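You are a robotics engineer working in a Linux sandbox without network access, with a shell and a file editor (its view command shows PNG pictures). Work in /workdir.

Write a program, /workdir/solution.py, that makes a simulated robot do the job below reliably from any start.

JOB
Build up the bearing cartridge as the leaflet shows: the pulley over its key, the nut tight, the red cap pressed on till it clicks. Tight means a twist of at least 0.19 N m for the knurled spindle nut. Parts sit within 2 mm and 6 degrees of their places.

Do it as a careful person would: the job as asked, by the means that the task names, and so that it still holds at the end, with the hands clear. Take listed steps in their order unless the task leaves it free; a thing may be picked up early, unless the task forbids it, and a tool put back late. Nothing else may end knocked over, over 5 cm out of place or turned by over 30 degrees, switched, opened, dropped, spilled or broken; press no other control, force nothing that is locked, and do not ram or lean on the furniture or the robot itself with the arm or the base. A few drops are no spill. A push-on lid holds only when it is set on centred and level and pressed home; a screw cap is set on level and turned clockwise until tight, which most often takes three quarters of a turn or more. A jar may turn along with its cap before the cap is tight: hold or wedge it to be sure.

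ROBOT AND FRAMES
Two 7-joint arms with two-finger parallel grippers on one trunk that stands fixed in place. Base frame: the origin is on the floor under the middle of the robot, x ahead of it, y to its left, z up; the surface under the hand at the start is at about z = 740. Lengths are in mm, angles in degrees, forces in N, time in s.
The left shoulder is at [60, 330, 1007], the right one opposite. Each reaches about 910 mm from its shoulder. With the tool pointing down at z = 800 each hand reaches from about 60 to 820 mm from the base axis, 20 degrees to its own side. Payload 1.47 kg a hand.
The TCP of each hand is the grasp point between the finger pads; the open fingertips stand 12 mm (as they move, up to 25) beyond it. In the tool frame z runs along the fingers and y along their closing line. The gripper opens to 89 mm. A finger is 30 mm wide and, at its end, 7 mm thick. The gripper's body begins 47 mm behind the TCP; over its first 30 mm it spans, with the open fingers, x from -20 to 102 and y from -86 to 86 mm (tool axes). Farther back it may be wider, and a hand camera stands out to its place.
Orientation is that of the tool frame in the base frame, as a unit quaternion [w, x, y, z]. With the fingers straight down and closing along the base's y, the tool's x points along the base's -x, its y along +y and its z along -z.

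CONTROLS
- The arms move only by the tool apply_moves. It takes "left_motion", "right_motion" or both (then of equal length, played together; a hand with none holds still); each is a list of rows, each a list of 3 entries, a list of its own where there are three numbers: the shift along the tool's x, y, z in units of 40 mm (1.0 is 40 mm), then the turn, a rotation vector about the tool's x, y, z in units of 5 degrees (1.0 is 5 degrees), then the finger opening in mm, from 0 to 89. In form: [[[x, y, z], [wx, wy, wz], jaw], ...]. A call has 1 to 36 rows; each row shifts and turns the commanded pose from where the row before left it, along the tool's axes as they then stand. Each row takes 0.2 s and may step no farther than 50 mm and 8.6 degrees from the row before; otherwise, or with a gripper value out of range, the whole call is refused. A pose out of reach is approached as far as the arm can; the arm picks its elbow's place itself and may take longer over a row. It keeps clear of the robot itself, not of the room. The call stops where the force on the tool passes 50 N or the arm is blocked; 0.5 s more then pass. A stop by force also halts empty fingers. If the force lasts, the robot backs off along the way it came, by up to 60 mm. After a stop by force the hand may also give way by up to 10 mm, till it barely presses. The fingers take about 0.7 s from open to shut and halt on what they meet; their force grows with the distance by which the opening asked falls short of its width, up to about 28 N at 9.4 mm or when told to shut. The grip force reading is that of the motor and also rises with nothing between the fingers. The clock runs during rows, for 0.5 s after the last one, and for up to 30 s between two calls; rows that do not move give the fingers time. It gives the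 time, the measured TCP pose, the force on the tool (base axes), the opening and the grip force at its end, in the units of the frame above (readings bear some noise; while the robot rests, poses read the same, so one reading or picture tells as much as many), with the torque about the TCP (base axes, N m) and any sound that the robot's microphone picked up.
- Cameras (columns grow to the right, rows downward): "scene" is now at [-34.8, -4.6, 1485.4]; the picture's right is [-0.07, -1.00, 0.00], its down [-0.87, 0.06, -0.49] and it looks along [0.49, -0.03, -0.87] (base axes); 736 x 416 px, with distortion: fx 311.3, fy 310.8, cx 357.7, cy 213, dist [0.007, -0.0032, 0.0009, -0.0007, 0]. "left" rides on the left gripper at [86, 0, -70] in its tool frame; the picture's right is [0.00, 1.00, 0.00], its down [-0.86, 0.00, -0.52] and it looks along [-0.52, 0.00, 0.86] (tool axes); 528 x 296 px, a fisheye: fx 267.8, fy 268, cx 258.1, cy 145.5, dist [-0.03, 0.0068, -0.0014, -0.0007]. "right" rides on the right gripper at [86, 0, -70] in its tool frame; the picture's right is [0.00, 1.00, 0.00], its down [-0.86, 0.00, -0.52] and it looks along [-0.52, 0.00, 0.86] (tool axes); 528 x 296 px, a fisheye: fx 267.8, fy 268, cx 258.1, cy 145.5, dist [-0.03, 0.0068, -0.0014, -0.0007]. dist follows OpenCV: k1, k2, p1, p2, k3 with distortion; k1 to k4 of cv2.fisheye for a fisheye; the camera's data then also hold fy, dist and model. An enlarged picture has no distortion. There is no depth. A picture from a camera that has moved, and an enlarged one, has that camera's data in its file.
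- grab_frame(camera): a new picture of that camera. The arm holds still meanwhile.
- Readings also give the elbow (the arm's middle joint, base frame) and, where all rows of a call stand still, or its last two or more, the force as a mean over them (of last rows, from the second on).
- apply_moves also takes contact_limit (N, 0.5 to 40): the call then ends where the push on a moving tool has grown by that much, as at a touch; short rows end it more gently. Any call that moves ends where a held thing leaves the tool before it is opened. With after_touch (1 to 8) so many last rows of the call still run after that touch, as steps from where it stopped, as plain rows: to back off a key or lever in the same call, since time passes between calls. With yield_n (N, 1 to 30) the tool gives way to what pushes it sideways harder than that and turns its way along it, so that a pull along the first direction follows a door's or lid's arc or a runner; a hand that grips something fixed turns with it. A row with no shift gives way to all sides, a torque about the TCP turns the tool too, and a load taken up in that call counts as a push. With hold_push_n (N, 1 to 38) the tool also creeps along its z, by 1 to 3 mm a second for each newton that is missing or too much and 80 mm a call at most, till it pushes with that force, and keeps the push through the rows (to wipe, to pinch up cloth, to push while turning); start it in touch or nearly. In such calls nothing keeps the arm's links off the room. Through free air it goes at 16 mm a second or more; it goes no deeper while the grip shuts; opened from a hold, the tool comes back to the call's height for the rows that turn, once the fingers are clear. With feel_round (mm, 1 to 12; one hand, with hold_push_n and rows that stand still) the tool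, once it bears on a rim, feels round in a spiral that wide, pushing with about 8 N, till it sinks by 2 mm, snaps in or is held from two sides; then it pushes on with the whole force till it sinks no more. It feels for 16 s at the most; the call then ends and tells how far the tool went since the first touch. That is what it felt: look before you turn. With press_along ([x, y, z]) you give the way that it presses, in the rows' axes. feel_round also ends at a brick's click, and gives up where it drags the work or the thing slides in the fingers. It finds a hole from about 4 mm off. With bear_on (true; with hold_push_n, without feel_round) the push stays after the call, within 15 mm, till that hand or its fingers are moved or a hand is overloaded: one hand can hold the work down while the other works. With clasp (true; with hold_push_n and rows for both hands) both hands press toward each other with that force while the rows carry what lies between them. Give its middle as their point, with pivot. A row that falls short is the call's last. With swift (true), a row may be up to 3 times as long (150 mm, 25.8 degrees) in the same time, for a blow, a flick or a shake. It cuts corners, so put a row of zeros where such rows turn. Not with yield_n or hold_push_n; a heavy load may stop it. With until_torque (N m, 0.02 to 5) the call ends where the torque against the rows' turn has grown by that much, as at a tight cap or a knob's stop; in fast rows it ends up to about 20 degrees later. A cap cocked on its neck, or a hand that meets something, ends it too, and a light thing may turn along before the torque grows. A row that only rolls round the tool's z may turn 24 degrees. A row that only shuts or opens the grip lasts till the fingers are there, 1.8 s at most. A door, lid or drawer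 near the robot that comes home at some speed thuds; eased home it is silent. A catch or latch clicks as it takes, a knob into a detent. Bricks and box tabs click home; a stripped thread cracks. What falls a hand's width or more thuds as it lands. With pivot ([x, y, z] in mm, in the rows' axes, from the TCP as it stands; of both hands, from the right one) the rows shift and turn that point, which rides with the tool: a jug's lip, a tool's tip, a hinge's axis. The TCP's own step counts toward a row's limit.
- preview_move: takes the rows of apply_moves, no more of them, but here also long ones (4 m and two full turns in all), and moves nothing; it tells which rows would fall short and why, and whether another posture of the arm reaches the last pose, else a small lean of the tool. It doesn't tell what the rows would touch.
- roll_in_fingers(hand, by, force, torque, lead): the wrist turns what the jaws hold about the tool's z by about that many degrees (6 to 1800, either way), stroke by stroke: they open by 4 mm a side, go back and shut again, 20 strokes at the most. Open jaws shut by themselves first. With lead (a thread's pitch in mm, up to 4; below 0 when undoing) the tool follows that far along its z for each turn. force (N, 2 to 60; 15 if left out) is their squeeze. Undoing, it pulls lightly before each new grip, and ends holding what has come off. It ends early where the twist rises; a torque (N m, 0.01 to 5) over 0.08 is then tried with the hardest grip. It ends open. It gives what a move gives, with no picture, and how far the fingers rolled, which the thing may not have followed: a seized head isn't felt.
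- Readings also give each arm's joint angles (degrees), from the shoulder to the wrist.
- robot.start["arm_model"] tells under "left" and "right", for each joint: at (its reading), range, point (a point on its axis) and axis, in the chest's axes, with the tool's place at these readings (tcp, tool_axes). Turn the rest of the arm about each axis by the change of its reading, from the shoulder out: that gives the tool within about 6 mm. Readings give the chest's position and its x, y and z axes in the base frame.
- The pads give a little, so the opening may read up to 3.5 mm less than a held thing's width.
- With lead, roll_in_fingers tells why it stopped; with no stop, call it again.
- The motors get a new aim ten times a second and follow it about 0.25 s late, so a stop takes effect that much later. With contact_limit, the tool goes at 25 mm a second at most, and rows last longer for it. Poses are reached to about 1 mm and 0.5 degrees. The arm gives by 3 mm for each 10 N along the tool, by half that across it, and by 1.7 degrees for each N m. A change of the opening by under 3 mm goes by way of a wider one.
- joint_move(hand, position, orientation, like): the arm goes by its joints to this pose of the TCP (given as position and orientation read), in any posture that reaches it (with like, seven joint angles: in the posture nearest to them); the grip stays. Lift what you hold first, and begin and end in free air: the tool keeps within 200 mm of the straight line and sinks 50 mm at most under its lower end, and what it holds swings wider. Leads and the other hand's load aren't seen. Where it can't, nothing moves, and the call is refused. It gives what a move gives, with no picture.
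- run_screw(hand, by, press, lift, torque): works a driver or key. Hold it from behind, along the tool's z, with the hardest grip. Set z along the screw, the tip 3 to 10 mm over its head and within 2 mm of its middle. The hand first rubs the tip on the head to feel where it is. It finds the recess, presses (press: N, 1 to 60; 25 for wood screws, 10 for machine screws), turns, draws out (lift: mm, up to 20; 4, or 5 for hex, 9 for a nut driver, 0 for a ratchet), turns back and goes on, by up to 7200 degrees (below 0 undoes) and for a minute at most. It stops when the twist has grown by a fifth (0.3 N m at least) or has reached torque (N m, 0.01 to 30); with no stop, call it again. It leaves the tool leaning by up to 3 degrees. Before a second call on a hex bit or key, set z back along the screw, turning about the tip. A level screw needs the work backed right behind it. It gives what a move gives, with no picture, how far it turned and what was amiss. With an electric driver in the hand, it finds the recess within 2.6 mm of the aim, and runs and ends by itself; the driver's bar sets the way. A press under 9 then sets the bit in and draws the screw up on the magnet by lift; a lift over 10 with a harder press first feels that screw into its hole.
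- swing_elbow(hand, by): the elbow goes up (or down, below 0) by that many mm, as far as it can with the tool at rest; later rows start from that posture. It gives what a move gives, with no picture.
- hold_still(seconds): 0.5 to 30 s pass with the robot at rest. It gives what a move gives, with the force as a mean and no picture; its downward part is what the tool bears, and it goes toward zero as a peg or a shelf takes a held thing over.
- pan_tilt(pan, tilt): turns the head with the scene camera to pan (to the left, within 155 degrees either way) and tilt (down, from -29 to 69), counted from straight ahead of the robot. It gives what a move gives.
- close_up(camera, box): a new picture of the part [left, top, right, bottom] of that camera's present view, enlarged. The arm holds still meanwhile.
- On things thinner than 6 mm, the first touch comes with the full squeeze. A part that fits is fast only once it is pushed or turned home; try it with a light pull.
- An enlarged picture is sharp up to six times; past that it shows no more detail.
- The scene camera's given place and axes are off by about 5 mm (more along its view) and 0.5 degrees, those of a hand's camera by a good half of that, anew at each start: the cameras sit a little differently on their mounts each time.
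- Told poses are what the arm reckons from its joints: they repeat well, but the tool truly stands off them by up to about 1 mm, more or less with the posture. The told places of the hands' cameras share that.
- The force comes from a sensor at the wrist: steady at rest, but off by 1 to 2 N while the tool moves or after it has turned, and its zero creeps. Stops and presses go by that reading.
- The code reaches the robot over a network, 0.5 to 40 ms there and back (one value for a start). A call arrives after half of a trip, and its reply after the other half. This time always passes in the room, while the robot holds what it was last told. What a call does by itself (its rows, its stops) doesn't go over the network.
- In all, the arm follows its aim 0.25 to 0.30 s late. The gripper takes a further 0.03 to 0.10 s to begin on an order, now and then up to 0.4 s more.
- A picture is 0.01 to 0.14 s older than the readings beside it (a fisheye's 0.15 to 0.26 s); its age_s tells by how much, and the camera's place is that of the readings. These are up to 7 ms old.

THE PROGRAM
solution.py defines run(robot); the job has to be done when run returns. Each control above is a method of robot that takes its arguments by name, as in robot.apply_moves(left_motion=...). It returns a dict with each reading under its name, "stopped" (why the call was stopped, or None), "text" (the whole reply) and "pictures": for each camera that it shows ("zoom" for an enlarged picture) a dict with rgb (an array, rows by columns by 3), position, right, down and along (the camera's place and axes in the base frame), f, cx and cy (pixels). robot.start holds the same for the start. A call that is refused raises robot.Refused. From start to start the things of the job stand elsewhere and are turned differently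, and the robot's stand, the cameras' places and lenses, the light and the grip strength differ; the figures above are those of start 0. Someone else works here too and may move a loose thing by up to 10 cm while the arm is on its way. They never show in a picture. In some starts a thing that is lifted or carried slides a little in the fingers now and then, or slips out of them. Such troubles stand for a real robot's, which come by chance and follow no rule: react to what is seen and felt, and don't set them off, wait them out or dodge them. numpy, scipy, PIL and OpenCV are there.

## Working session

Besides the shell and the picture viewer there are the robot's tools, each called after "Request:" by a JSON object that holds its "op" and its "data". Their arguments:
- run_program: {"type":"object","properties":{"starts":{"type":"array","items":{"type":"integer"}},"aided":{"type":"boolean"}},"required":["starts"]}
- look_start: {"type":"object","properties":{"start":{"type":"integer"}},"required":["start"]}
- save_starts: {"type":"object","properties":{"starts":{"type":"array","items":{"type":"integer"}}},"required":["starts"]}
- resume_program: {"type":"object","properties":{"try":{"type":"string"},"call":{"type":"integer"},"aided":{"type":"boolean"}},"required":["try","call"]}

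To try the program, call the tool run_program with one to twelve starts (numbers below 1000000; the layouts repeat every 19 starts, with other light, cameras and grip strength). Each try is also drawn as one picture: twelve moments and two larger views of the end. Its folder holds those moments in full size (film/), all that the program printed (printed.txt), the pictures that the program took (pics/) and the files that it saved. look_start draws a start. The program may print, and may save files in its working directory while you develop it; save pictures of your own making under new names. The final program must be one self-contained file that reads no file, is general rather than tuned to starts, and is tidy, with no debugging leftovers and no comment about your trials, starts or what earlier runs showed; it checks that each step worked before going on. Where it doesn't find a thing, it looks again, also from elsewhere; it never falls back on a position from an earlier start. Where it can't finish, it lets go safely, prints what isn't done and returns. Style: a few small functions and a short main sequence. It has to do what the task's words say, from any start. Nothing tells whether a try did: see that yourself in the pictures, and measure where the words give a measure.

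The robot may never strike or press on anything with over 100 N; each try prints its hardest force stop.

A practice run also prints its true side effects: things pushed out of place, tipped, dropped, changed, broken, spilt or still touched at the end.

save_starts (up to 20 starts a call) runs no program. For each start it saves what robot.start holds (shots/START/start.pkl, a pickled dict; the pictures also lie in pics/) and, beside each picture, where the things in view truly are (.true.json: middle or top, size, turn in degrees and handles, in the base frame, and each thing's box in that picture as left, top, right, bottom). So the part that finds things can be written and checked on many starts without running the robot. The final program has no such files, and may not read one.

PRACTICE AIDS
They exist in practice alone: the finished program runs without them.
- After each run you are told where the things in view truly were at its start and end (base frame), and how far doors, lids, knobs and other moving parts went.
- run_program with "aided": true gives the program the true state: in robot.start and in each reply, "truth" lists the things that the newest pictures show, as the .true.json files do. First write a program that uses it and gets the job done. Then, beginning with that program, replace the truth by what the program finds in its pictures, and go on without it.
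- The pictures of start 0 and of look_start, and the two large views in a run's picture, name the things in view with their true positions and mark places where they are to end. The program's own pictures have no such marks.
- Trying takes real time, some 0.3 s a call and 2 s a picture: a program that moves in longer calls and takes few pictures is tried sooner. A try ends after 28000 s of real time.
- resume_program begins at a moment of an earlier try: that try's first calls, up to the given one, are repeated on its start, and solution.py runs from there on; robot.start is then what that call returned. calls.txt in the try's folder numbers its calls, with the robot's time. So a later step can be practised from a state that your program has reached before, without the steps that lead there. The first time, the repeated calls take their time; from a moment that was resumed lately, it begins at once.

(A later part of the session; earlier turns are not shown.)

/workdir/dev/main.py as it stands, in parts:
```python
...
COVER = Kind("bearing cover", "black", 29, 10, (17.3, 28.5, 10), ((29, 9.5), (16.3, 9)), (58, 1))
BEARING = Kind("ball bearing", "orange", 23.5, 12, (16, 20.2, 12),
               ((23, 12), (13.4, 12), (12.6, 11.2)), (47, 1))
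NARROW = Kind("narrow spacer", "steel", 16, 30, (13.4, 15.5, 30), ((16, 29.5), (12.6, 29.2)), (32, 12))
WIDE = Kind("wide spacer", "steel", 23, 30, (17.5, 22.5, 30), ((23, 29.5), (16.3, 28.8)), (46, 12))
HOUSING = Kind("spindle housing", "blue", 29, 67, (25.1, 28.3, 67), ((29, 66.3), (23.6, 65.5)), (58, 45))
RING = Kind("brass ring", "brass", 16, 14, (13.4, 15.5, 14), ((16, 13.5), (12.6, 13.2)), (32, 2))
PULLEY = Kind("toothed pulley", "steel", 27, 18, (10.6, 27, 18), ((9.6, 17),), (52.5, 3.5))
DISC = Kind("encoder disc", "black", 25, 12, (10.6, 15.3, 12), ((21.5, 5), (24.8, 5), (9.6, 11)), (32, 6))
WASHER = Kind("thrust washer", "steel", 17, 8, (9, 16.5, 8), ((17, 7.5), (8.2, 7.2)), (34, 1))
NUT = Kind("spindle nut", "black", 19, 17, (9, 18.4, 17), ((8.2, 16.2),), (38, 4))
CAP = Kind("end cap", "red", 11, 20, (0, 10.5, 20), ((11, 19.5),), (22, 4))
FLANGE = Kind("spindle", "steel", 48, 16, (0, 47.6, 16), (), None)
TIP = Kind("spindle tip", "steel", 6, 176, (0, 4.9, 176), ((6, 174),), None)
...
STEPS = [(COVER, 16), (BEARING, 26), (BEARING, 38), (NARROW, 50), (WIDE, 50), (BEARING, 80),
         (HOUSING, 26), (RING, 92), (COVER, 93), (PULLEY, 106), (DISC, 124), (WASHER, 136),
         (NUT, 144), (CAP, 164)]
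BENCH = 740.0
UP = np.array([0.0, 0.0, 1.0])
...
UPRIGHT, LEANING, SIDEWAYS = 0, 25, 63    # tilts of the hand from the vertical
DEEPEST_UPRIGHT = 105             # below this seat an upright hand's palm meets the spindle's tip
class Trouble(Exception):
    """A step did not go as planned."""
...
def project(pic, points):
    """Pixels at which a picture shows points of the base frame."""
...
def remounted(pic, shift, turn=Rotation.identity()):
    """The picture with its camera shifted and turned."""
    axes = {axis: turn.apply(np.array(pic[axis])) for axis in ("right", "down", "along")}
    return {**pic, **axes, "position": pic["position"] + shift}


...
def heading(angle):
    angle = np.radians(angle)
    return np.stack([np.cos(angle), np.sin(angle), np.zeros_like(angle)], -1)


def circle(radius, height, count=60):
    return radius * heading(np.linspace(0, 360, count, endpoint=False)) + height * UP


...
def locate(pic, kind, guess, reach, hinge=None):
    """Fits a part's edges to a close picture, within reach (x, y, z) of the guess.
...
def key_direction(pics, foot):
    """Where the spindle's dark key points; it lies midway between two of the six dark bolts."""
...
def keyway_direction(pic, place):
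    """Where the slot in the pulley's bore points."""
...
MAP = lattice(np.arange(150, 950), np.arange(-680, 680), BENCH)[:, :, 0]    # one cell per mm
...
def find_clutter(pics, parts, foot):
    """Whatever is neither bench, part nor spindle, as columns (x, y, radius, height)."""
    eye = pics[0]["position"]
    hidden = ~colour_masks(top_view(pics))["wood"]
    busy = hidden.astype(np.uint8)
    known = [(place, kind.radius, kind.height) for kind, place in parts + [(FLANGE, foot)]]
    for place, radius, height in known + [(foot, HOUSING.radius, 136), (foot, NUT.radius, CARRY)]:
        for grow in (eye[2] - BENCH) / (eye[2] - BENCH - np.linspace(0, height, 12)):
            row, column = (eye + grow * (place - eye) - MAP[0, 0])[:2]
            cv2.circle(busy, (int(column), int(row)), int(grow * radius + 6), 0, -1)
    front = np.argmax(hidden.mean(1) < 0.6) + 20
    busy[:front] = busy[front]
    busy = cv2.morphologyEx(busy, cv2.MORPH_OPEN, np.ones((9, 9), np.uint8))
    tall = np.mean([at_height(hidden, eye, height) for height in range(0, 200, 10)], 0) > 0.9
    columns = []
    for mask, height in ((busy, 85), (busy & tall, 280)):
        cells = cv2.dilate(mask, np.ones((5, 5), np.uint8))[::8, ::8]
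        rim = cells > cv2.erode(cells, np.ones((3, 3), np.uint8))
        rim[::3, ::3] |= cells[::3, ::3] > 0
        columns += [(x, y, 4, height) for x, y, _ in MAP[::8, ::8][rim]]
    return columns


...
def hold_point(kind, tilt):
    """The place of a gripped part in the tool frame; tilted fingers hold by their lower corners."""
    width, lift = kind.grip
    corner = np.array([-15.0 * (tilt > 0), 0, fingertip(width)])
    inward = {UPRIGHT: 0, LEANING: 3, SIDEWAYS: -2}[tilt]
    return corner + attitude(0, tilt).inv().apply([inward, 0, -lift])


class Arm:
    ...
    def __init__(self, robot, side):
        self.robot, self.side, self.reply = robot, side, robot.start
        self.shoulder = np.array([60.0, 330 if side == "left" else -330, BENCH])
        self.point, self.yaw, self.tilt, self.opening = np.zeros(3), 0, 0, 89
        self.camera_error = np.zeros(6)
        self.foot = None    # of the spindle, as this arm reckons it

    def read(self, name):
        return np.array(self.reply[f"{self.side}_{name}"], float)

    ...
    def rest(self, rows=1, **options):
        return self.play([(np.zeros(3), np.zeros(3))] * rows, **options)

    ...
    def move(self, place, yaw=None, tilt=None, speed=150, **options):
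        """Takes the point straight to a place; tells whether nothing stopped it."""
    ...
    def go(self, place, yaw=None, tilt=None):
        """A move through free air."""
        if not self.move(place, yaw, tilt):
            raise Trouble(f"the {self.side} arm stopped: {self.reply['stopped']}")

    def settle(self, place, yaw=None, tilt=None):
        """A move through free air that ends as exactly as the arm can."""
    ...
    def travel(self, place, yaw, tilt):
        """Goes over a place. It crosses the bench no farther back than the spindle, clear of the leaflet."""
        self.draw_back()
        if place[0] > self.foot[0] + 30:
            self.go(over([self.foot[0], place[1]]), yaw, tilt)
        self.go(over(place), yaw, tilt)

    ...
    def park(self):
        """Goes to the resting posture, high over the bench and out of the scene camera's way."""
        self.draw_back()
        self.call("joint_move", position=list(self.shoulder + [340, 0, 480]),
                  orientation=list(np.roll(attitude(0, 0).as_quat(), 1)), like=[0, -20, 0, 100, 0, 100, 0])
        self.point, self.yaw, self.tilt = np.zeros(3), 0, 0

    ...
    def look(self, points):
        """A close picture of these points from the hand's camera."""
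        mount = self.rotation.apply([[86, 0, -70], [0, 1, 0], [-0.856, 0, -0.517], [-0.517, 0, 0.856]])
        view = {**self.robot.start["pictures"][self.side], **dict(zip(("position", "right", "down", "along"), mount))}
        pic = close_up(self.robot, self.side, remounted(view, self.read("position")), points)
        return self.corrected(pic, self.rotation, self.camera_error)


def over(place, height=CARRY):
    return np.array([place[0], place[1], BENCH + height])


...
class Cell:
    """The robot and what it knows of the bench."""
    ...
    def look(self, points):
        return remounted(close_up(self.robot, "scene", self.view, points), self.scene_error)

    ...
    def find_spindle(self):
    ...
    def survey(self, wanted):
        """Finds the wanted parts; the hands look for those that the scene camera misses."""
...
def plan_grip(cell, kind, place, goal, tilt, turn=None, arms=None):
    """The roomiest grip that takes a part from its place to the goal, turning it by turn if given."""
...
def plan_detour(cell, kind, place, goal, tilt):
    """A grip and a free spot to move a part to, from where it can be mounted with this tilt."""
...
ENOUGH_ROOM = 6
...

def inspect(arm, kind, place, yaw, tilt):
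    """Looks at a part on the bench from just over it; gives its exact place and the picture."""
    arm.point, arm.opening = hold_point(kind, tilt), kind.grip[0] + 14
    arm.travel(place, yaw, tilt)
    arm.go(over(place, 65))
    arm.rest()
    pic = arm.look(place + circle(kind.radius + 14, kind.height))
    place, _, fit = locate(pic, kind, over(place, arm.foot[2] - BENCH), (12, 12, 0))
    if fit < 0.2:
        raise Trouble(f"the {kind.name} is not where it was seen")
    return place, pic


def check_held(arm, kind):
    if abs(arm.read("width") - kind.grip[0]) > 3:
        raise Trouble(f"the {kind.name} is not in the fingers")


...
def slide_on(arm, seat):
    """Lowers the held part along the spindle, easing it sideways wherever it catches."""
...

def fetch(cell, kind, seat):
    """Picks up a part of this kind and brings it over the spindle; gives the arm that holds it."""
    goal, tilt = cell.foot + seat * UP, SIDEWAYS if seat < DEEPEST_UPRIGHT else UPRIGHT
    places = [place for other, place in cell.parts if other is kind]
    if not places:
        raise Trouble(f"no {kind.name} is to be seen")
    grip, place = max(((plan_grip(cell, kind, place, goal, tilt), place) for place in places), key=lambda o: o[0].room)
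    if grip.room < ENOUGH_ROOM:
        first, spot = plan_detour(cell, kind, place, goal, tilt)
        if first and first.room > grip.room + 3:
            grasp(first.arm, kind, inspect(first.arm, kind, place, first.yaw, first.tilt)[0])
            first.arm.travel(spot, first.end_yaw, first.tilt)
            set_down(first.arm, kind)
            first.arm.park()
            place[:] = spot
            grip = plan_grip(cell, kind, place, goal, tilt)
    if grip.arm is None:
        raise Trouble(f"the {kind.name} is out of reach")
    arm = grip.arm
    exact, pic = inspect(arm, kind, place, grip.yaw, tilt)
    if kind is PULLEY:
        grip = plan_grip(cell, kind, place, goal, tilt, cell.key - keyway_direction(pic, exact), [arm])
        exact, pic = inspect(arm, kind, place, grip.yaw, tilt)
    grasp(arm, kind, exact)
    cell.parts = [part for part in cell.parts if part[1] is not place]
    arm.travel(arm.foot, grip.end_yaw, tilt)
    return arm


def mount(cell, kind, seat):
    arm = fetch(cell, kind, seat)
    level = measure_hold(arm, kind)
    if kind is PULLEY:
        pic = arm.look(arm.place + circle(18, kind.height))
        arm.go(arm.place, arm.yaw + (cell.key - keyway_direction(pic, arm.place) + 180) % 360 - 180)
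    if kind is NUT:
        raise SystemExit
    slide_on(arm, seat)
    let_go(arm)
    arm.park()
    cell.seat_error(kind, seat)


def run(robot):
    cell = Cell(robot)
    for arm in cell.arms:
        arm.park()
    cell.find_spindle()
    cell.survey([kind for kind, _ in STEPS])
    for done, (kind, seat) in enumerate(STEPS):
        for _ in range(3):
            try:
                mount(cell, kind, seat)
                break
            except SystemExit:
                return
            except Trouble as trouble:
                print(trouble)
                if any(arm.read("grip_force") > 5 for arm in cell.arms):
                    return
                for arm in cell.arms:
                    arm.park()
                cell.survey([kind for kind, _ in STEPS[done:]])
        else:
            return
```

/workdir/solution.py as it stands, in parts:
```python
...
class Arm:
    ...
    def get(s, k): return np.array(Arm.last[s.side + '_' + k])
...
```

```bash
cd /workdir/dev && cat > t8.py <<'EOF'
import pickle, json, time
from main import *
from PIL import Image
np.set_printoptions(precision=2,suppress=True,linewidth=200)
d=pickle.load(open('../runs/009_start3/cal.pkl','rb'))
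T=json.load(open('../shots/3/pics/000_scene.true.json'))['things']
foot=np.array([*[t for t in T if t['name']=='upright spindle'][0]['centre'][:2],740.])
pics=[]
for x in d[:4]:
    p=locate(x['pic'],FLANGE,foot,(8,8,0))[0]; p,_,f=locate(x['pic'],FLANGE,p,(3,3,6)); print(p,f,key_direction([x['pic']],p)); pics.append(remounted(x['pic'],foot-p))
print(key_direction(pics,foot))
K=dict(disc=DISC,housing=HOUSING,bearing=BEARING,cover=COVER,narrow=NARROW,nut=NUT,cap=CAP,pulley=PULLEY,ring=RING,washer=WASHER,wide=WIDE)
ims=[]
for x in d[4:]:
    k=K[x['name']]; pic=x['pic']
    g=pic['position']+np.array(pic['along'])*(740+k.height-pic['position'][2])/pic['along'][2]; 
    c=min([t for t in T if x['name'] in t['name']],key=lambda t:np.linalg.norm(project(pic,np.array(t['centre']))-264))
    g=np.array([*c['centre'][:2],740.])
    t=time.time(); p,_,f=locate(pic,k,g,(12,12,0)); t=time.time()-t
    others={n:round(float(locate(pic,o,g,(12,12,0))[2]),2) for n,o in K.items() if o is not k and abs(o.radius-k.radius)<4}
    print(x['name'],p-g,round(f,2),round(t,2),'empty',round(locate(pic,k,g+[0,25,0],(12,12,0))[2],2),others, keyway_direction(pic,p) if k is PULLEY else '')
EOF
python3 t8.py
cat > t9.py <<'EOF'
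import pickle, json, time, sys
from main import *
import main
from types import SimpleNamespace as NS
NAMES={'brass distance ring':RING,'knurled spindle nut':NUT,**{k.name:k for k,_ in STEPS}}
def make(s):
    st=pickle.load(open(f'../shots/{s}/start.pkl','rb'))
    T={}
    for c in('scene','left','right'):
        for t in json.load(open(f'../shots/{s}/pics/000_{c}.true.json'))['things']: T[t['name'],tuple(t['centre'])]=t
    T=list(T.values())
    cell=Cell(NS(start=st)); cell.key=180
    cell.foot=np.array([*[t for t in T if t['name']=='upright spindle'][0]['centre'][:2],740.])
    cell.parts=[(NAMES[t['name']],np.array([*t['centre'][:2],740.])) for t in T if t['name'] in NAMES]
    L=[t for t in T if t['name']=='leaflet'][0]; u=heading(L['yaw']); v=heading(L['yaw']+90)
    cl=[(*(L['centre']+a*u+b*v)[:2],4,280) for a in np.arange(-210,211,14) for b in (-96,-70,-40,0,40)]
    cl+=[(x,cell.foot[1]+580,4,280) for x in range(150,950,16)]
    cl+=[(cell.foot[0]+x,cell.foot[1]-y,4,85) for x in range(-190,130,12) for y in range(485,700,24)]
    cell.clutter=cl
    return cell,T
if __name__=='__main__':
  for s in range(19):
    cell,T=make(s); out=[]; t0=time.time()
    for kind,seat in STEPS:
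        goal, tilt = cell.foot + seat * UP, SIDEWAYS if seat < DEEPEST_UPRIGHT else UPRIGHT
        places=[p for k,p in cell.parts if k is kind]
        if not places: out.append('--'); continue
        turn=180-[t for t in T if t['name']==kind.name][0]['yaw']+90 if kind is PULLEY else None
        grip,place=max(((plan_grip(cell,kind,p,goal,tilt,turn),p) for p in places),key=lambda o:o[0].room)
        txt=''
        if grip.room<ENOUGH_ROOM:
            first,spot=plan_detour(cell,kind,place,goal,tilt)
            txt=f'({grip.room:.0f})'
            if first and first.room>grip.room+3:
                txt+=f'{first.arm.side[0]}{first.tilt}:{first.room:.0f}>'; place[:]=spot; grip=plan_grip(cell,kind,place,goal,tilt)
        out.append(txt+(f'{grip.arm.side[0]}{grip.room:.0f}' if grip.arm else 'NONE'))
        cell.parts=[p for p in cell.parts if p[1] is not place]
    print(s,' '.join(out),round(time.time()-t0))
EOF
python3 t9.py
```

```text
[637.68  19.12 743.89] 0.45800632 180.0
[642.75  19.14 744.14] 0.64933306 180.0
[642.98  17.51 742.85] 0.5709288 179.5
[641.29  23.67 744.45] 0.52190447 180.0
180.0
disc [ 2.36 -1.    0.  ] 0.48 0.07 empty 0.18 {'bearing': 0.24, 'pulley': 0.45, 'wide': 0.37} 
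disc [2.41 1.35 0.  ] 0.4 0.05 empty 0.17 {'bearing': 0.29, 'pulley': 0.43, 'wide': 0.37} 
housing [-10.73  -8.96   0.  ] 0.12 0.04 empty 0.08 {'cover': 0.09, 'pulley': 0.07} 
housing [-10.8   -7.02   0.  ] 0.1 0.03 empty 0.08 {'cover': 0.13, 'pulley': 0.13} 
bearing [ 2.06 -1.36  0.  ] 0.41 0.04 empty 0.41 {'disc': 0.25, 'pulley': 0.18, 'wide': 0.25} 
bearing [2.58 1.44 0.  ] 0.34 0.05 empty 0.23 {'disc': 0.28, 'pulley': 0.21, 'wide': 0.25} 
cover [ 2.39 -0.25  0.  ] 0.5 0.04 empty 0.15 {'housing': 0.21, 'pulley': 0.17} 
cover [3.14 1.62 0.  ] 0.44 0.03 empty 0.12 {'housing': 0.11, 'pulley': 0.18} 
narrow [ 1.7  -0.48  0.  ] 0.59 0.03 empty 0.11 {'nut': 0.19, 'ring': 0.4, 'washer': 0.26} 
narrow [2.09 1.34 0.  ] 0.51 0.04 empty 0.51 {'nut': 0.24, 'ring': 0.33, 'washer': 0.24} 
nut [ 2.24 -0.79  0.  ] 0.62 0.03 empty 0.13 {'narrow': 0.16, 'ring': 0.2, 'washer': 0.26} 
nut [2.39 1.48 0.  ] 0.43 0.03 empty 0.12 {'narrow': 0.19, 'ring': 0.2, 'washer': 0.2} 
cap [ 1.87 -1.02  0.  ] 0.62 0.02 empty 0.13 {} 
cap [2.15 1.45 0.  ] 0.43 0.03 empty 0.11 {} 
pulley [ 2.66 -1.64  0.  ] 0.39 0.03 empty 0.13 {'disc': 0.2, 'housing': 0.09, 'bearing': 0.11, 'cover': 0.31} 277.0
pulley [2.06 0.25 0.  ] 0.32 0.04 empty 0.1 {'disc': 0.18, 'housing': 0.08, 'bearing': 0.12, 'cover': 0.23} 281.5
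ring [ 2.36 -1.01  0.  ] 0.53 0.04 empty 0.11 {'narrow': 0.35, 'nut': 0.23, 'washer': 0.31} 
ring [2.85 1.85 0.  ] 0.33 0.04 empty 0.1 {'narrow': 0.27, 'nut': 0.25, 'washer': 0.21} 
washer [ 1.43 -0.29  0.  ] 0.64 0.04 empty 0.15 {'narrow': 0.3, 'nut': 0.43, 'ring': 0.2} 
washer [1.88 0.73 0.  ] 0.49 0.04 empty 0.09 {'narrow': 0.27, 'nut': 0.39, 'ring': 0.18} 
wide [ 3.98 -0.96  0.  ] 0.38 0.05 empty 0.15 {'disc': 0.14, 'bearing': 0.15} 
wide [4.32 1.02 0.  ] 0.29 0.04 empty 0.29 {'disc': 0.13, 'bearing': 0.14} Traceback (most recent call last):
  File "/workdir/dev/t9.py", line 23, in <module>
    cell,T=make(s); out=[]; t0=time.time()
           ~~~~^^^
  File "/workdir/dev/t9.py", line 15, in make
    L=[t for t in T if t['name']=='leaflet'][0]; u=heading(L['yaw']); v=heading(L['yaw']+90)
      ~~~~~~~~~~~~~~~~~~~~~~~~~~~~~~~~~~~~~~^^^
IndexError: list index out of range
```

```bash
cd /workdir/dev && python3 - <<'EOF'
s=open('t9.py').read()
s=s.replace("L=[t for t in T if t['name']=='leaflet'][0];","L=([t for t in T if t['name']=='leaflet']+[dict(centre=cell.foot+[250,0,0],yaw=-90)])[0];")
open('t9.py','w').write(s)
EOF
python3 t9.py
```

```text
0 l24 l24 r24 l23 l23 l24 l20 r24 r23 (-inf)r25:22>l22 l24 r23 (-38)l63:22>r23 (-16)r63:23>l24 3
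1 l24 l24 r24 l22 l24 (3)l0:23>l24 r24 (0)r0 r24 l22 r23 r23 r23 l23 4Traceback (most recent call last):
  File "/workdir/dev/t9.py", line 23, in <module>
    cell,T=make(s); out=[]; t0=time.time()
           ~~~~^^^
  File "/workdir/dev/t9.py", line 13, in make
    cell.foot=np.array([*[t for t in T if t['name']=='upright spindle'][0]['centre'][:2],740.])
                         ~~~~~~~~~~~~~~~~~~~~~~~~~~~~~~~~~~~~~~~~~~~~~~^^^
IndexError: list index out of range
```

```bash
cd /workdir/dev && python3 - <<'EOF'
s=open('t9.py').read()
s=s.replace("[t for t in T if t['name']=='upright spindle'][0]['centre']","([t for t in T if t['name']=='upright spindle']+[dict(centre=[641,120])])[0]['centre']")
s=s.replace("print(s,' '.join(out)","print(s,cell.foot[:2],'L' if any(t['name']=='leaflet' for t in T) else '-',' '.join(out)")
open('t9.py','w').write(s)
EOF
python3 t9.py
```

```text
0 [441.  20.] - l24 l24 r24 l23 l23 l24 l20 r24 r23 (-inf)r25:22>l22 l24 r23 (-38)l63:22>r23 (-16)r63:23>l24 3
1 [541.  20.] - l24 l24 r24 l22 l24 (3)l0:23>l24 r24 (0)r0 r24 l22 r23 r23 r23 l23 4
2 [641. 120.] - r22 l24 r23 r23 l23 l22 l24 l16 l18 l22 l22 (-inf)r0:22>l22 l22 l22 1
3 [641.  20.] - l23 l23 l23 r23 l19 l23 l23 r17 r23 l22 (-inf)r0:23>l22 l22 l22 l22 3
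4 [491. -30.] L l23 l24 r11 r24 l24 (-3)r0:23>l22 r23 l24 r23 l23 r23 r23 r23 r23 1
5 [541.  20.] - r24 r24 r24 r24 l24 l24 r24 l24 r24 (-60)l63:10>l23 l23 r23 r23 (-25)l63:8>l22 7
6 [441.  70.] L l21 l23 l7 l24 l23 (-9)r0:22>r18 r24 r24 r19 l23 r23 (-27)l63:13>l24 r23 l22 6
7 [491.  70.] L l24 r24 l23 r24 l24 l24 l24 r9 r24 l22 (-1)r25:23>r23 l23 (-9)r63:24>r23 (-33)l63:18>r23 3
8 [441.  20.] L l24 l24 r23 l22 r24 r18 l22 r23 l23 r22 r23 r22 r23 r23 1
9 [441.  20.] L r24 r24 r24 l24 l24 r14 l23 l24 l24 r22 r22 l23 (-19)r63:23>r23 l23 1
10 [491. -80.] L l24 r24 r24 r24 l24 (-19)r0:23>l22 r24 r24 l24 l22 (-19)r63:24>r23 l18 r24 l23 2
11 [441. -30.] - r7 l18 l11 l23 r24 r22 l22 l24 (4)r0:18>l22 r23 r23 (-12)r25:24>r24 r24 r24 2
12 [491. -80.] L l24 r24 l24 l22 r23 (-3)r0:23>l23 r24 r24 (-inf)r0:22>l22 l22 r23 r24 r23 l23 1
13 [491. -30.] - r24 r24 r23 l24 l24 l20 r24 l24 r23 l22 r23 r23 l22 (-43)l63:-3>l23 5
14 [441.  20.] - r23 r24 l17 r24 l24 l24 r9 l23 l10 l24 (-22)l63:3>l24 l23 l22 l23 6
15 [591. -30.] - l24 l24 r23 r24 (2)l2 l22 r24 r24 (-14)r-14 l21 r22 r22 r22 l22 4
16 [491. -30.] - r24 l24 l24 l15 l24 r18 r24 r22 l24 l22 r23 r23 r22 r23 1
17 [441.  70.] - r23 r22 l18 r24 l24 r23 r24 (-3)l0:23>l23 l21 r23 r23 l24 l22 l23 1
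18 [591. -30.] - r24 l24 l24 (-15)r0:23>r23 l24 (-17)r25:9>r21 l23 l14 l23 l22 (-2)r25:23>r22 r23 r22 r22 3
```

```bash
cd /workdir/dev && python3 - <<'EOF'
s=open('main.py').read()
s=s.replace('''    for mask, height in ((busy, 85), (busy & tall, 280)):''','''    for mask, setback, height in ((busy, 0, 85), (busy & tall, 35, 150), (busy & tall, 65, 280)):''')
s=s.replace('''columns += [(x, y, 4, height) for x, y, _ in MAP[::8, ::8][rim]]''','''columns += [(x + setback, y, 4, height) for x, y, _ in MAP[::8, ::8][rim]]''')
s=s.replace('''    """Whatever is neither bench, part nor spindle, as columns (x, y, radius, height)."""''','''    """Whatever is neither bench, part nor spindle, as columns (x, y, radius, height).

    Tall things are set back as they rise, the way the leaflet leans.
    """''')
s=s.replace('''        self.camera_error = np.zeros(6)
''','''        self.lens, self.camera_error = robot.start["pictures"][side], np.zeros(6)
''')
s=s.replace('''{**self.robot.start["pictures"][self.side], **dict''','''{**self.lens, **dict''')
a=s.index('def inspect('); b=s.index('def check_held(')
s=s[:a]+'''def inspect(arm, kind, place, yaw, tilt):
    """Brings the open hand down to just over a part; gives its exact place and a picture of it."""
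    arm.point, arm.opening = hold_point(kind, tilt), kind.grip[0] + 14
    arm.travel(place, yaw, tilt)
    for height, reach in ((90, 12), (kind.height - kind.grip[1] + 12, 5)):
        arm.go(over(place, height))
        arm.rest()
        pic = arm.look(place + circle(kind.radius + reach + 2, kind.height))
        place, _, fit = locate(pic, kind, over(place, arm.foot[2] - BENCH), (reach, reach, 0))
        if fit < 0.22:
            raise Trouble(f"the {kind.name} is not where it was seen")
    return place, pic


'''+s[b:]
s=s.replace('''    if kind is NUT:
        raise SystemExit
    slide_on(arm, seat)
''','''    {NUT: screw_on, CAP: press_on}.get(kind, slide_on)(arm, seat)
''')
s=s.replace('''def fetch(''','''def screw_on(arm, seat):
    arm.settle(over(arm.foot, TIP.height + 4))
    arm.move(arm.foot + seat * UP, speed=10, contact_limit=5)
    for _ in range(4):
        arm.call("roll_in_fingers", by=360, lead=1.5, torque=0.25)
        arm.look(arm.foot + circle(30, 160))


def press_on(arm, seat):
    arm.settle(over(arm.foot, TIP.height + 4))
    arm.move(arm.foot + (seat - 5) * UP, speed=10, contact_limit=5)
    arm.move(arm.foot + (seat - 12) * UP, speed=5, contact_limit=25)


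def fetch(''')
a=s.index('def run(robot)')
s=s[:a]+'''def build(cell, first=0):
    for done, (kind, seat) in list(enumerate(STEPS))[first:]:
        for _ in range(3):
            try:
                cell.survey([kind for kind, _ in STEPS[done:]])
                mount(cell, kind, seat)
                break
            except Trouble as trouble:
                print(trouble)
                if any(arm.read("grip_force") > 5 for arm in cell.arms):
                    return
                for arm in cell.arms:
                    arm.park()
        else:
            return


def run(robot):
    cell = Cell(robot)
    for arm in cell.arms:
        arm.park()
    cell.find_spindle()
    build(cell)
'''
open('main.py','w').write(s)
EOF
cat > dbg.py <<'EOF'


# ======================= debug tail
import pickle as _pk, time as _tm, traceback as _tb, base64 as _b64
np.set_printoptions(precision=1, suppress=True, linewidth=220)
_LOG = open('log.txt', 'w')
def _log(*a): print(*a, file=_LOG, flush=True)
def _s(v):
    if isinstance(v, Kind): return v.name
    if isinstance(v, Arm): return v.side
    if isinstance(v, dict): return 'pic' if 'rgb' in v else 'dict'
    if isinstance(v, (float, np.floating)): return f'{v:.2f}'
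    if isinstance(v, (tuple, list)): return '(' + ' '.join(_s(x) for x in v[:16]) + ')'
    if isinstance(v, np.ndarray): return str(v) if v.size < 8 else 'arr'
    if isinstance(v, Cell): return ''
    return str(v)
class _Spy:
    def __init__(s, r): s._r = r; s.start = r.start; s.Refused = r.Refused; s.n = 0; s.npic = 0; s.seen = {}
    def __getattr__(s, name):
        f = getattr(s._r, name)
        def call(**kw):
            s.n += 1
            side = kw.get('hand') or ('left' if 'left_motion' in kw else 'right' if 'right_motion' in kw else None)
            o = {k: (len(v) if 'motion' in k else v) for k, v in kw.items() if k not in ('hand', 'orientation', 'like', 'box', 'position')}
            try: r = f(**kw)
            except s._r.Refused as e:
                _log(f'  #{s.n} {name} {o} REFUSED {e}'); raise
            t = f"  #{s.n} {name[:10]} {' '.join(f'{k[:7]}={v}' for k, v in o.items())} t={r.get('time', 0):.0f}"
            if side and side + '_position' in r:
                g = lambda k: np.array(r[side + '_' + k])
                t += f" p{g('position')} F{g('wrist_force')} w{g('width')} g{g('grip_force')}"
                if name != 'apply_moves' or len(kw[side + '_motion']) > 8: t += f" q{g('joint angles').round().astype(int)}"
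            if r.get('stopped'): t += ' STOP ' + str(r['stopped'])
            for l in r['text'].splitlines():
                if 'heard' in l or (name in ('roll_in_fingers', 'preview_move') or 'hold_push_n' in kw or 'until_torque' in kw) and not l.startswith(('left', 'right', 'chest', 'head', 'time', 'truth')) or 'until_torque' in kw and l.startswith(side + '_wrist_t'): t += ' | ' + l[:400]
            _log(t)
            if name == 'close_up':
                for th in (r.get('truth') or []):
                    key = (th['name'], tuple(th['centre']), th.get('tilt'))
                    if key not in s.seen: s.seen[key] = 1; _log('      truth', th['name'], th['centre'], th.get('yaw'), th.get('tilt'))
            return r
        return call
def _wrap(owner, name, before=False):
    f = owner[name] if isinstance(owner, dict) else getattr(owner, name)
    def g(*a, **k):
        if before: _log('==', name, _s(a), _s(list(k.values())), f'real {_tm.time() - _T0:.0f}')
        try: r = f(*a, **k)
        except Trouble as e:
            _log('!!', name, 'TROUBLE', e); raise
        if not before or r is not None: _log('   >', name, _s(a), '->', _s(r))
        return r
    owner.__setitem__(name, g) if isinstance(owner, dict) else setattr(owner, name, g)
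for _n in 'locate key_direction keyway_direction plan_detour choose_parts'.split():
    if _n in globals(): _wrap(globals(), _n)
for _n in 'calibrate inspect grasp measure_hold set_down slide_on screw_on press_on mount recover stand_up check_seat pick_up tighten'.split():
    if _n in globals(): _wrap(globals(), _n, True)
for _n in 'seat_error look_from_side'.split():
    if hasattr(Cell, _n): _wrap(Cell, _n)
_T0 = _tm.time()
_find = find_parts
def find_parts(pics, kinds):
    r = _find(pics, kinds)
    _log('   finds', ' '.join(f"{k.name.replace(' ', '_')}:{v:.2f}@{p[0]:.0f},{p[1]:.0f}" for v, k, p in r))
    return r
_survey = Cell.survey
def _sv(c, wanted):
    _pk.dump(({k: v for k, v in vars(c).items() if k not in ('robot', 'arms', 'parts', 'clutter')}, [{k: v for k, v in vars(a).items() if k not in ('robot', 'reply')} for a in c.arms]), open('state.pkl', 'wb'))
    _log('== survey', len(wanted), 'after call', c.robot.n, [(a.foot, a.camera_error) for a in c.arms] if len(wanted) == 14 else '')
    return _survey(c, wanted)
Cell.survey = _sv
_run = run
def run(robot):
    robot = _Spy(robot)
    try:
        if 'RESUME' in globals():
            c, arms = _pk.loads(_b64.b64decode(STATE))
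            robot.start = {**robot.start, **robot.hold_still(seconds=0.5), 'pictures': {a['side']: a['lens'] for a in arms}}
            cell = Cell(robot); vars(cell).update(c)
            for a, v in zip(cell.arms, arms): vars(a).update(v)
            RESUME(cell)
        else: _run(robot)
    except Exception:
        print(_tb.format_exc()[-900:]); _log(_tb.format_exc())
    _log('END real', _tm.time() - _T0)
EOF
cat > mk.py <<'EOF'
"""mk.py [run folder, resume script]: builds ../solution.py with the debug tail"""
import sys, base64, pickle, numpy as np
s=open('/workdir/dev/main.py').read()+open('/workdir/dev/dbg.py').read()
if len(sys.argv)>2:
    c,arms=pickle.load(open(f'/workdir/runs/{sys.argv[1]}/state.pkl','rb'))
    def thin(p): return {**p,'rgb':np.zeros(p['rgb'].shape[:2]+(0,),np.uint8)}
    c['view']=thin(c['view'])
    for a in arms: a['lens']=thin(a['lens'])
    s+=f'\nSTATE={base64.b64encode(pickle.dumps((c,arms)))!r}\n'+open(sys.argv[2]).read()
elif len(sys.argv)>1: s+=open(sys.argv[1]).read()
open('/workdir/solution.py','w').write(s)
EOF
python3 mk.py && cd /tmp && python3 -c "import sys; sys.path.insert(0,'/workdir'); import solution"
```

```text
(no output)
```

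Request:
{"op": "run_program", "data": {"starts": [16], "aided": true}}

```text
start 16: the program ran to its end; ended at 480 s after 311 calls; force stops 0; side effects: none; picture: runs/010_start16/film.png
truly, at the start (base frame, mm): bearing cover middle [558.0, 63.0, 745.0], turned 88.0 degrees; ball bearing middle [301.0, -43.0, 746.0], turned 11.0 degrees; ball bearing middle [445.0, 269.0, 746.0], turned -39.0 degrees; narrow spacer middle [334.0, -210.0, 755.0], turned 158.0 degrees; wide spacer middle [587.0, 172.0, 755.0], turned 10.0 degrees; ball bearing middle [382.0, -64.0, 746.0], turned 1.0 degrees; spindle housing middle [672.0, -348.0, 773.0], turned 13.0 degrees; brass distance ring middle [361.0, 289.0, 747.0], turned -85.0 degrees; bearing cover middle [388.0, 55.0, 745.0], turned -87.0 degrees; toothed pulley middle [554.0, 347.0, 749.0], turned 131.0 degrees; encoder disc middle [466.0, -310.0, 746.0], turned -146.0 degrees; thrust washer middle [475.0, -196.0, 744.0], turned 171.0 degrees; knurled spindle nut middle [322.0, -273.0, 749.0], turned -178.0 degrees; end cap middle [292.0, 221.0, 750.0], turned 97.0 degrees; blue plug gauge middle [413.0, -517.0, 778.0], turned -84.0 degrees; upright spindle middle [491.0, -30.0, 828.0], turned -90.0 degrees
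truly, at the end (base frame, mm): bearing cover middle [558.0, 63.0, 745.0], turned 88.0 degrees; ball bearing middle [491.0, -30.0, 772.0], turned 5.0 degrees; ball bearing middle [491.0, -30.0, 826.0], turned -100.0 degrees; narrow spacer middle [491.0, -30.0, 805.0], turned -167.0 degrees; wide spacer middle [492.0, -30.0, 805.0], turned -17.0 degrees; ball bearing middle [492.0, -30.0, 784.0], turned 5.0 degrees; spindle housing middle [492.0, -30.0, 799.0], turned 67.0 degrees; brass distance ring middle [491.0, -30.0, 839.0], turned -120.0 degrees; bearing cover middle [491.0, -29.0, 761.0], turned -102.0 degrees; toothed pulley middle [554.0, 347.0, 749.0], turned 131.0 degrees; encoder disc middle [466.0, -310.0, 746.0], turned -146.0 degrees; thrust washer middle [475.0, -196.0, 744.0], turned 171.0 degrees; knurled spindle nut middle [322.0, -273.0, 749.0], turned -178.0 degrees; end cap middle [292.0, 221.0, 750.0], turned 97.0 degrees
the left arm stopped: stopped in row 16 (left hand): the arm was blocked; the commanded pose is now the measured one
the left arm stopped: stopped in row 16 (left hand): the arm was blocked; the commanded pose is now the measured one
the left arm stopped: stopped in row 16 (left hand): the arm was blocked; the commanded pose is now the measured one
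```

```bash
cd /workdir/runs/010_start16 && ls && wc log.txt && grep -v '^      truth' log.txt | sed -n '1,112p' | cut -c1-230 | grep -v 'close_up'
```

```text
calls.txt
film
film.png
log.txt
pics
printed.txt
solution.py
state.pkl
  555 11539 73805 log.txt
  #1 joint_move  t=4 p[ 400.1  330.  1220.5] F[ 0.9  1.1 -1.4] w88.8 g0.1 q[  2 -19  -2  93  -1 106   1]
  #2 joint_move  t=7 p[ 399.9 -329.8 1220.2] F[0.1 0.8 0.4] w88.8 g0.0 q[  0 -19   0  94   0 105   0]
  #3 pan_tilt pan=0 tilt=55 t=8
  #4 hold_still seconds=0.5 t=9
  #5 grab_frame camera=scene t=0
   finds spindle:0.78@490,-20 spindle:0.34@692,-202
== calibrate (left [490. -20. 740.]) () real 14
  #10 apply_move left_mo=30 t=17 p[490.4 -20.7 955. ] F[0.3 0.5 0.1] w88.8 g0.1 q[  27   17   14   98   -4   66 -107]
  #11 apply_move left_mo=1 t=18 p[490.4 -20.4 955.1] F[0.2 0.5 0. ] w88.8 g0.1
   > locate (pic spindle [490. -20. 740.] (28 28 0)) -> ([488.8 -30.8 740. ] 0.00 0.34)
   > locate (pic spindle [488.8 -30.8 740. ] (3 3 6)) -> ([488.5 -30.9 742. ] 0.00 0.37)
   > locate (pic spindle tip [488.5 -30.9 742. ] (2.50 2.50 0)) -> ([488.7 -31.  742. ] 0.00 0.33)
  #13 apply_move left_mo=18 t=22 p[488.8 -31.5 954.8] F[ 0.9 -0.3 -2.9] w88.8 g0.2 q[   6   10   19  124   82   52 -126]
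  #14 apply_move left_mo=1 t=23 p[488.8 -31.5 954.8] F[ 0.8 -0.2 -2.7] w88.8 g0.0
   > locate (pic spindle [488.5 -30.9 740. ] (8 8 0)) -> ([490.3 -29.5 740. ] 0.00 0.45)
   > locate (pic spindle [490.3 -29.5 740. ] (3 3 6)) -> ([490.3 -29.1 742.2] 0.00 0.56)
   > locate (pic spindle tip [490.3 -29.1 742.2] (2.50 2.50 0)) -> ([490.2 -29.3 742.2] 0.00 0.67)
  #16 apply_move left_mo=17 t=27 p[ 487.7  -30.2 1000.4] F[ 0.8  1.1 -0.9] w88.8 g0.1 q[23 17 20 91 -6 73  4]
  #17 apply_move left_mo=1 t=28 p[ 487.7  -30.3 1000.2] F[ 0.8  1.4 -1. ] w88.8 g0.1
   > locate (pic spindle [488.5 -30.9 740. ] (8 8 0)) -> ([490.6 -30.7 740. ] 0.00 0.45)
   > locate (pic spindle [490.6 -30.7 740. ] (3 3 6)) -> ([491.  -31.1 742.5] 0.00 0.54)
   > locate (pic spindle tip [491.  -31.1 742.5] (2.50 2.50 0)) -> ([491.2 -31.1 742.5] 0.00 0.43)
  #19 apply_move left_mo=17 t=32 p[489.  -30.7 954.9] F[-0.4 -0.2 -2.6] w88.8 g0.0 q[ 36  10  22 124 -86  59 126]
  #20 apply_move left_mo=1 t=33 p[488.9 -31.  954.8] F[-0.9  0.1 -2.7] w88.8 g0.0
   > locate (pic spindle [488.5 -30.9 740. ] (8 8 0)) -> ([488.8 -29.7 740. ] 0.00 0.47)
   > locate (pic spindle [488.8 -29.7 740. ] (3 3 6)) -> ([488.6 -29.7 742. ] 0.00 0.56)
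   > locate (pic spindle tip [488.6 -29.7 742. ] (2.50 2.50 0)) -> ([489.1 -30.3 742. ] 0.00 0.63)
  #22 apply_move left_mo=18 t=37 p[489.1 -30.4 955.6] F[ 0.8  1.  -0.5] w88.8 g0.1 q[ 20  19  24  96  -8  67 116]
  #23 apply_move left_mo=1 t=38 p[488.8 -30.5 955.1] F[ 0.7  1.1 -0.7] w88.8 g0.0
   > locate (pic spindle [488.5 -30.9 740. ] (8 8 0)) -> ([490.3 -29.3 740. ] 0.00 0.48)
   > locate (pic spindle [490.3 -29.3 740. ] (3 3 6)) -> ([490.4 -28.8 742.4] 0.00 0.57)
   > locate (pic spindle tip [490.4 -28.8 742.4] (2.50 2.50 0)) -> ([490.8 -28.4 742.4] 0.00 0.51)
  #25 joint_move  t=41 p[ 399.4  329.7 1220.3] F[ 0.8  1.3 -1.2] w88.8 g0.1 q[  2 -19  -2  94   0 105   1]
   > calibrate (left [490. -20. 740.]) -> (pic pic pic pic pic)
== calibrate (right [490. -20. 740.]) () real 52
  #26 apply_move right_m=15 t=44 p[490.6 -19.3 955.2] F[0.1 0.8 0.3] w88.8 g0.1 q[ 10  14  28 104  -7  64 115]
  #27 apply_move right_m=1 t=45 p[490.5 -19.7 955.3] F[0.  0.8 0.3] w88.8 g0.1
   > locate (pic spindle [490. -20. 740.] (28 28 0)) -> ([490.5 -30.  740. ] 0.00 0.45)
   > locate (pic spindle [490.5 -30.  740. ] (3 3 6)) -> ([490.5 -30.  739.8] 0.00 0.45)
   > locate (pic spindle tip [490.5 -30.  739.8] (2.50 2.50 0)) -> ([490.9 -30.  739.8] 0.00 0.37)
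  #29 apply_move right_m=18 t=50 p[490.5 -30.5 954.8] F[-0.1  0.4  0.6] w88.8 g0.1 q[ 26   4  27 131 -85  58 128]
  #30 apply_move right_m=1 t=50 p[490.7 -30.6 955.1] F[-0.3  0.2  0.4] w88.8 g0.0
   > locate (pic spindle [490.5 -30.  740. ] (8 8 0)) -> ([490.8 -30.8 740. ] 0.00 0.57)
   > locate (pic spindle [490.8 -30.8 740. ] (3 3 6)) -> ([490.9 -30.8 739.4] 0.00 0.58)
   > locate (pic spindle tip [490.9 -30.8 739.4] (2.50 2.50 0)) -> ([491.6 -30.7 739.4] 0.00 0.65)
  #32 apply_move right_m=17 t=54 p[490.2 -29.9 999.8] F[-0.2  0.7  0.3] w88.8 g0.0 q[ 26   9  10 100  -2  70   1]
  #33 apply_move right_m=1 t=55 p[490.2 -30.  999.8] F[0.1 1.  0.5] w88.8 g0.1
   > locate (pic spindle [490.5 -30.  740. ] (8 8 0)) -> ([490.5 -30.7 740. ] 0.00 0.63)
   > locate (pic spindle [490.5 -30.7 740. ] (3 3 6)) -> ([490.6 -30.7 740.2] 0.00 0.63)
   > locate (pic spindle tip [490.6 -30.7 740.2] (2.50 2.50 0)) -> ([491.1 -30.3 740.2] 0.00 0.55)
  #35 apply_move right_m=17 t=59 p[490.8 -29.8 954.7] F[-0.3  0.1  0.3] w88.8 g0.0 q[  23    4   -6  131   84   57 -127]
  #36 apply_move right_m=1 t=60 p[490.8 -29.7 954.9] F[-0.4  0.4  0.3] w88.8 g0.1
   > locate (pic spindle [490.5 -30.  740. ] (8 8 0)) -> ([491.4 -30.1 740. ] 0.00 0.58)
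   > locate (pic spindle [491.4 -30.1 740. ] (3 3 6)) -> ([491.4 -30.1 739.8] 0.00 0.58)
   > locate (pic spindle tip [491.4 -30.1 739.8] (2.50 2.50 0)) -> ([491.3 -29.7 739.8] 0.00 0.66)
  #38 apply_move right_m=18 t=64 p[490.7 -29.8 954.5] F[0.1 0.4 0. ] w88.8 g0.1 q[  37   11   -2  106    0   63 -110]
  #39 apply_move right_m=1 t=65 p[490.9 -29.8 954.7] F[0.1 0.6 0. ] w88.8 g0.0
   > locate (pic spindle [490.5 -30.  740. ] (8 8 0)) -> ([491. -30. 740.] 0.00 0.52)
   > locate (pic spindle [491. -30. 740.] (3 3 6)) -> ([491.1 -30.  739.6] 0.00 0.52)
   > locate (pic spindle tip [491.1 -30.  739.6] (2.50 2.50 0)) -> ([491.2 -30.3 739.6] 0.00 0.31)
  #41 joint_move  t=68 p[ 399.9 -330.2 1220.4] F[0.3 1.  0.3] w88.8 g0.0 q[  1 -19   0  94   0 105   0]
   > calibrate (right [490. -20. 740.]) -> (pic pic pic pic pic)
   > key_direction ((pic pic pic pic pic pic pic pic pic pic) [490.4 -30.2 740.3]) -> 180.00
== survey 14 after call 41 [(array([489.9, -30.2, 740.2]), array([-1.6, -0.2,  1.8,  0. ,  0.1, -0.2])), (array([490.9, -30.2, 740.4]), array([ 0. ,  0. , -0.8,  0. ,  0.1,  0.1]))]
   finds thrust_washer:0.90@474,-194 ball_bearing:0.94@303,-43 ball_bearing:0.88@383,-64 ball_bearing:0.80@446,266 end_cap:0.85@295,219 brass_ring:0.76@364,286 wide_spacer:0.30@296,-39 wide_spacer:0.76@587,170 bearing_cover:0.87@3
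   > choose_parts (((0.90 thrust washer [ 474. -194.  740.]) (0.94 ball bearing [303. -43. 740.]) (0.88 ball bearing [383. -64. 740.]) (0.80 ball bearing [446. 266. 740.]) (0.85 end cap [295. 219. 740.]) (0.76 brass ring [364. 286
   > choose_parts (((0.90 thrust washer [ 474. -194.  740.]) (0.94 ball bearing [303. -43. 740.]) (0.88 ball bearing [383. -64. 740.]) (0.80 ball bearing [446. 266. 740.]) (0.85 end cap [295. 219. 740.]) (0.76 brass ring [364. 286
   > choose_parts (((0.90 thrust washer [ 474. -194.  740.]) (0.94 ball bearing [303. -43. 740.]) (0.88 ball bearing [383. -64. 740.]) (0.80 ball bearing [446. 266. 740.]) (0.85 end cap [295. 219. 740.]) (0.76 brass ring [364. 286
== mount ( bearing cover 16) () real 89
== inspect (right bearing cover [389.  54. 740.] -10.59 63) () real 89
  #46 apply_move right_m=16 t=78 p[379.5  55.7 956.5] F[0.3 0.4 0.1] w72.0 g0.0 q[-29 -44  91 133 -32  34 105]
  #47 apply_move right_m=4 t=79 p[378.5  56.2 853. ] F[0.  0.4 0. ] w72.0 g0.1
  #48 apply_move right_m=1 t=80 p[378.4  56.4 853.5] F[0.1 0.5 0.3] w72.0 g0.0
   > locate (pic bearing cover [389.   54.  740.4] (12 12 0)) -> ([388.4  55.1 740.4] 0.00 0.66)
  #50 apply_move right_m=3 t=81 p[378.5  57.9 785. ] F[0.1 0.6 0.4] w72.0 g0.0
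  #51 apply_move right_m=1 t=82 p[378.6  57.4 785. ] F[0.1 0.4 0.2] w72.0 g0.2
   > locate (pic bearing cover [388.4  55.1 740.4] (5 5 0)) -> ([388.4  55.1 740.4] 0.00 0.64)
   > inspect (right bearing cover [389.  54. 740.] -10.59 63) -> ([388.4  55.1 740.4] pic)
== grasp (right bearing cover [388.4  55.1 740.4]) () real 102
  #53 apply_move right_m=1 t=83 p[378.6  57.5 783.8] F[0.  0.5 0.3] w72.0 g0.0
  #54 apply_move right_m=5 contact=5 t=84 p[378.5  56.2 763.5] F[ 0.  -0.1  0. ] w72.0 g0.2
  #55 apply_move right_m=1 t=85 p[378.6  57.  764.8] F[0.2 0.  0.1] w72.0 g0.0
  #56 apply_move right_m=1 t=86 p[378.5  57.  764.7] F[0.  0.  0.2] w58.0 g27.8
  #57 apply_move right_m=7 t=88 p[377.8  57.4 956.2] F[-0.2  0.  -1.4] w58.0 g27.7
  #58 apply_move right_m=5 t=90 p[482.1 -25.9 957. ] F[ 0.2 -0.1 -1.3] w58.0 g27.6
== measure_hold (right bearing cover) () real 112
  #59 apply_move right_m=1 t=91 p[481.7 -25.7 957. ] F[ 0.   0.  -1.2] w58.0 g28.1
   > locate (pic bearing cover [490.8 -30.  933. ] (4 4 4)) -> ([491.3 -30.1 932.1] 0.94 0.67)
   > measure_hold (right bearing cover) -> 62.06
== slide_on (right 16) () real 114
  #61 apply_move right_m=1 t=92 p[481.1 -26.3 944.2] F[ 0.2  0.2 -1.3] w58.0 g28.1
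```

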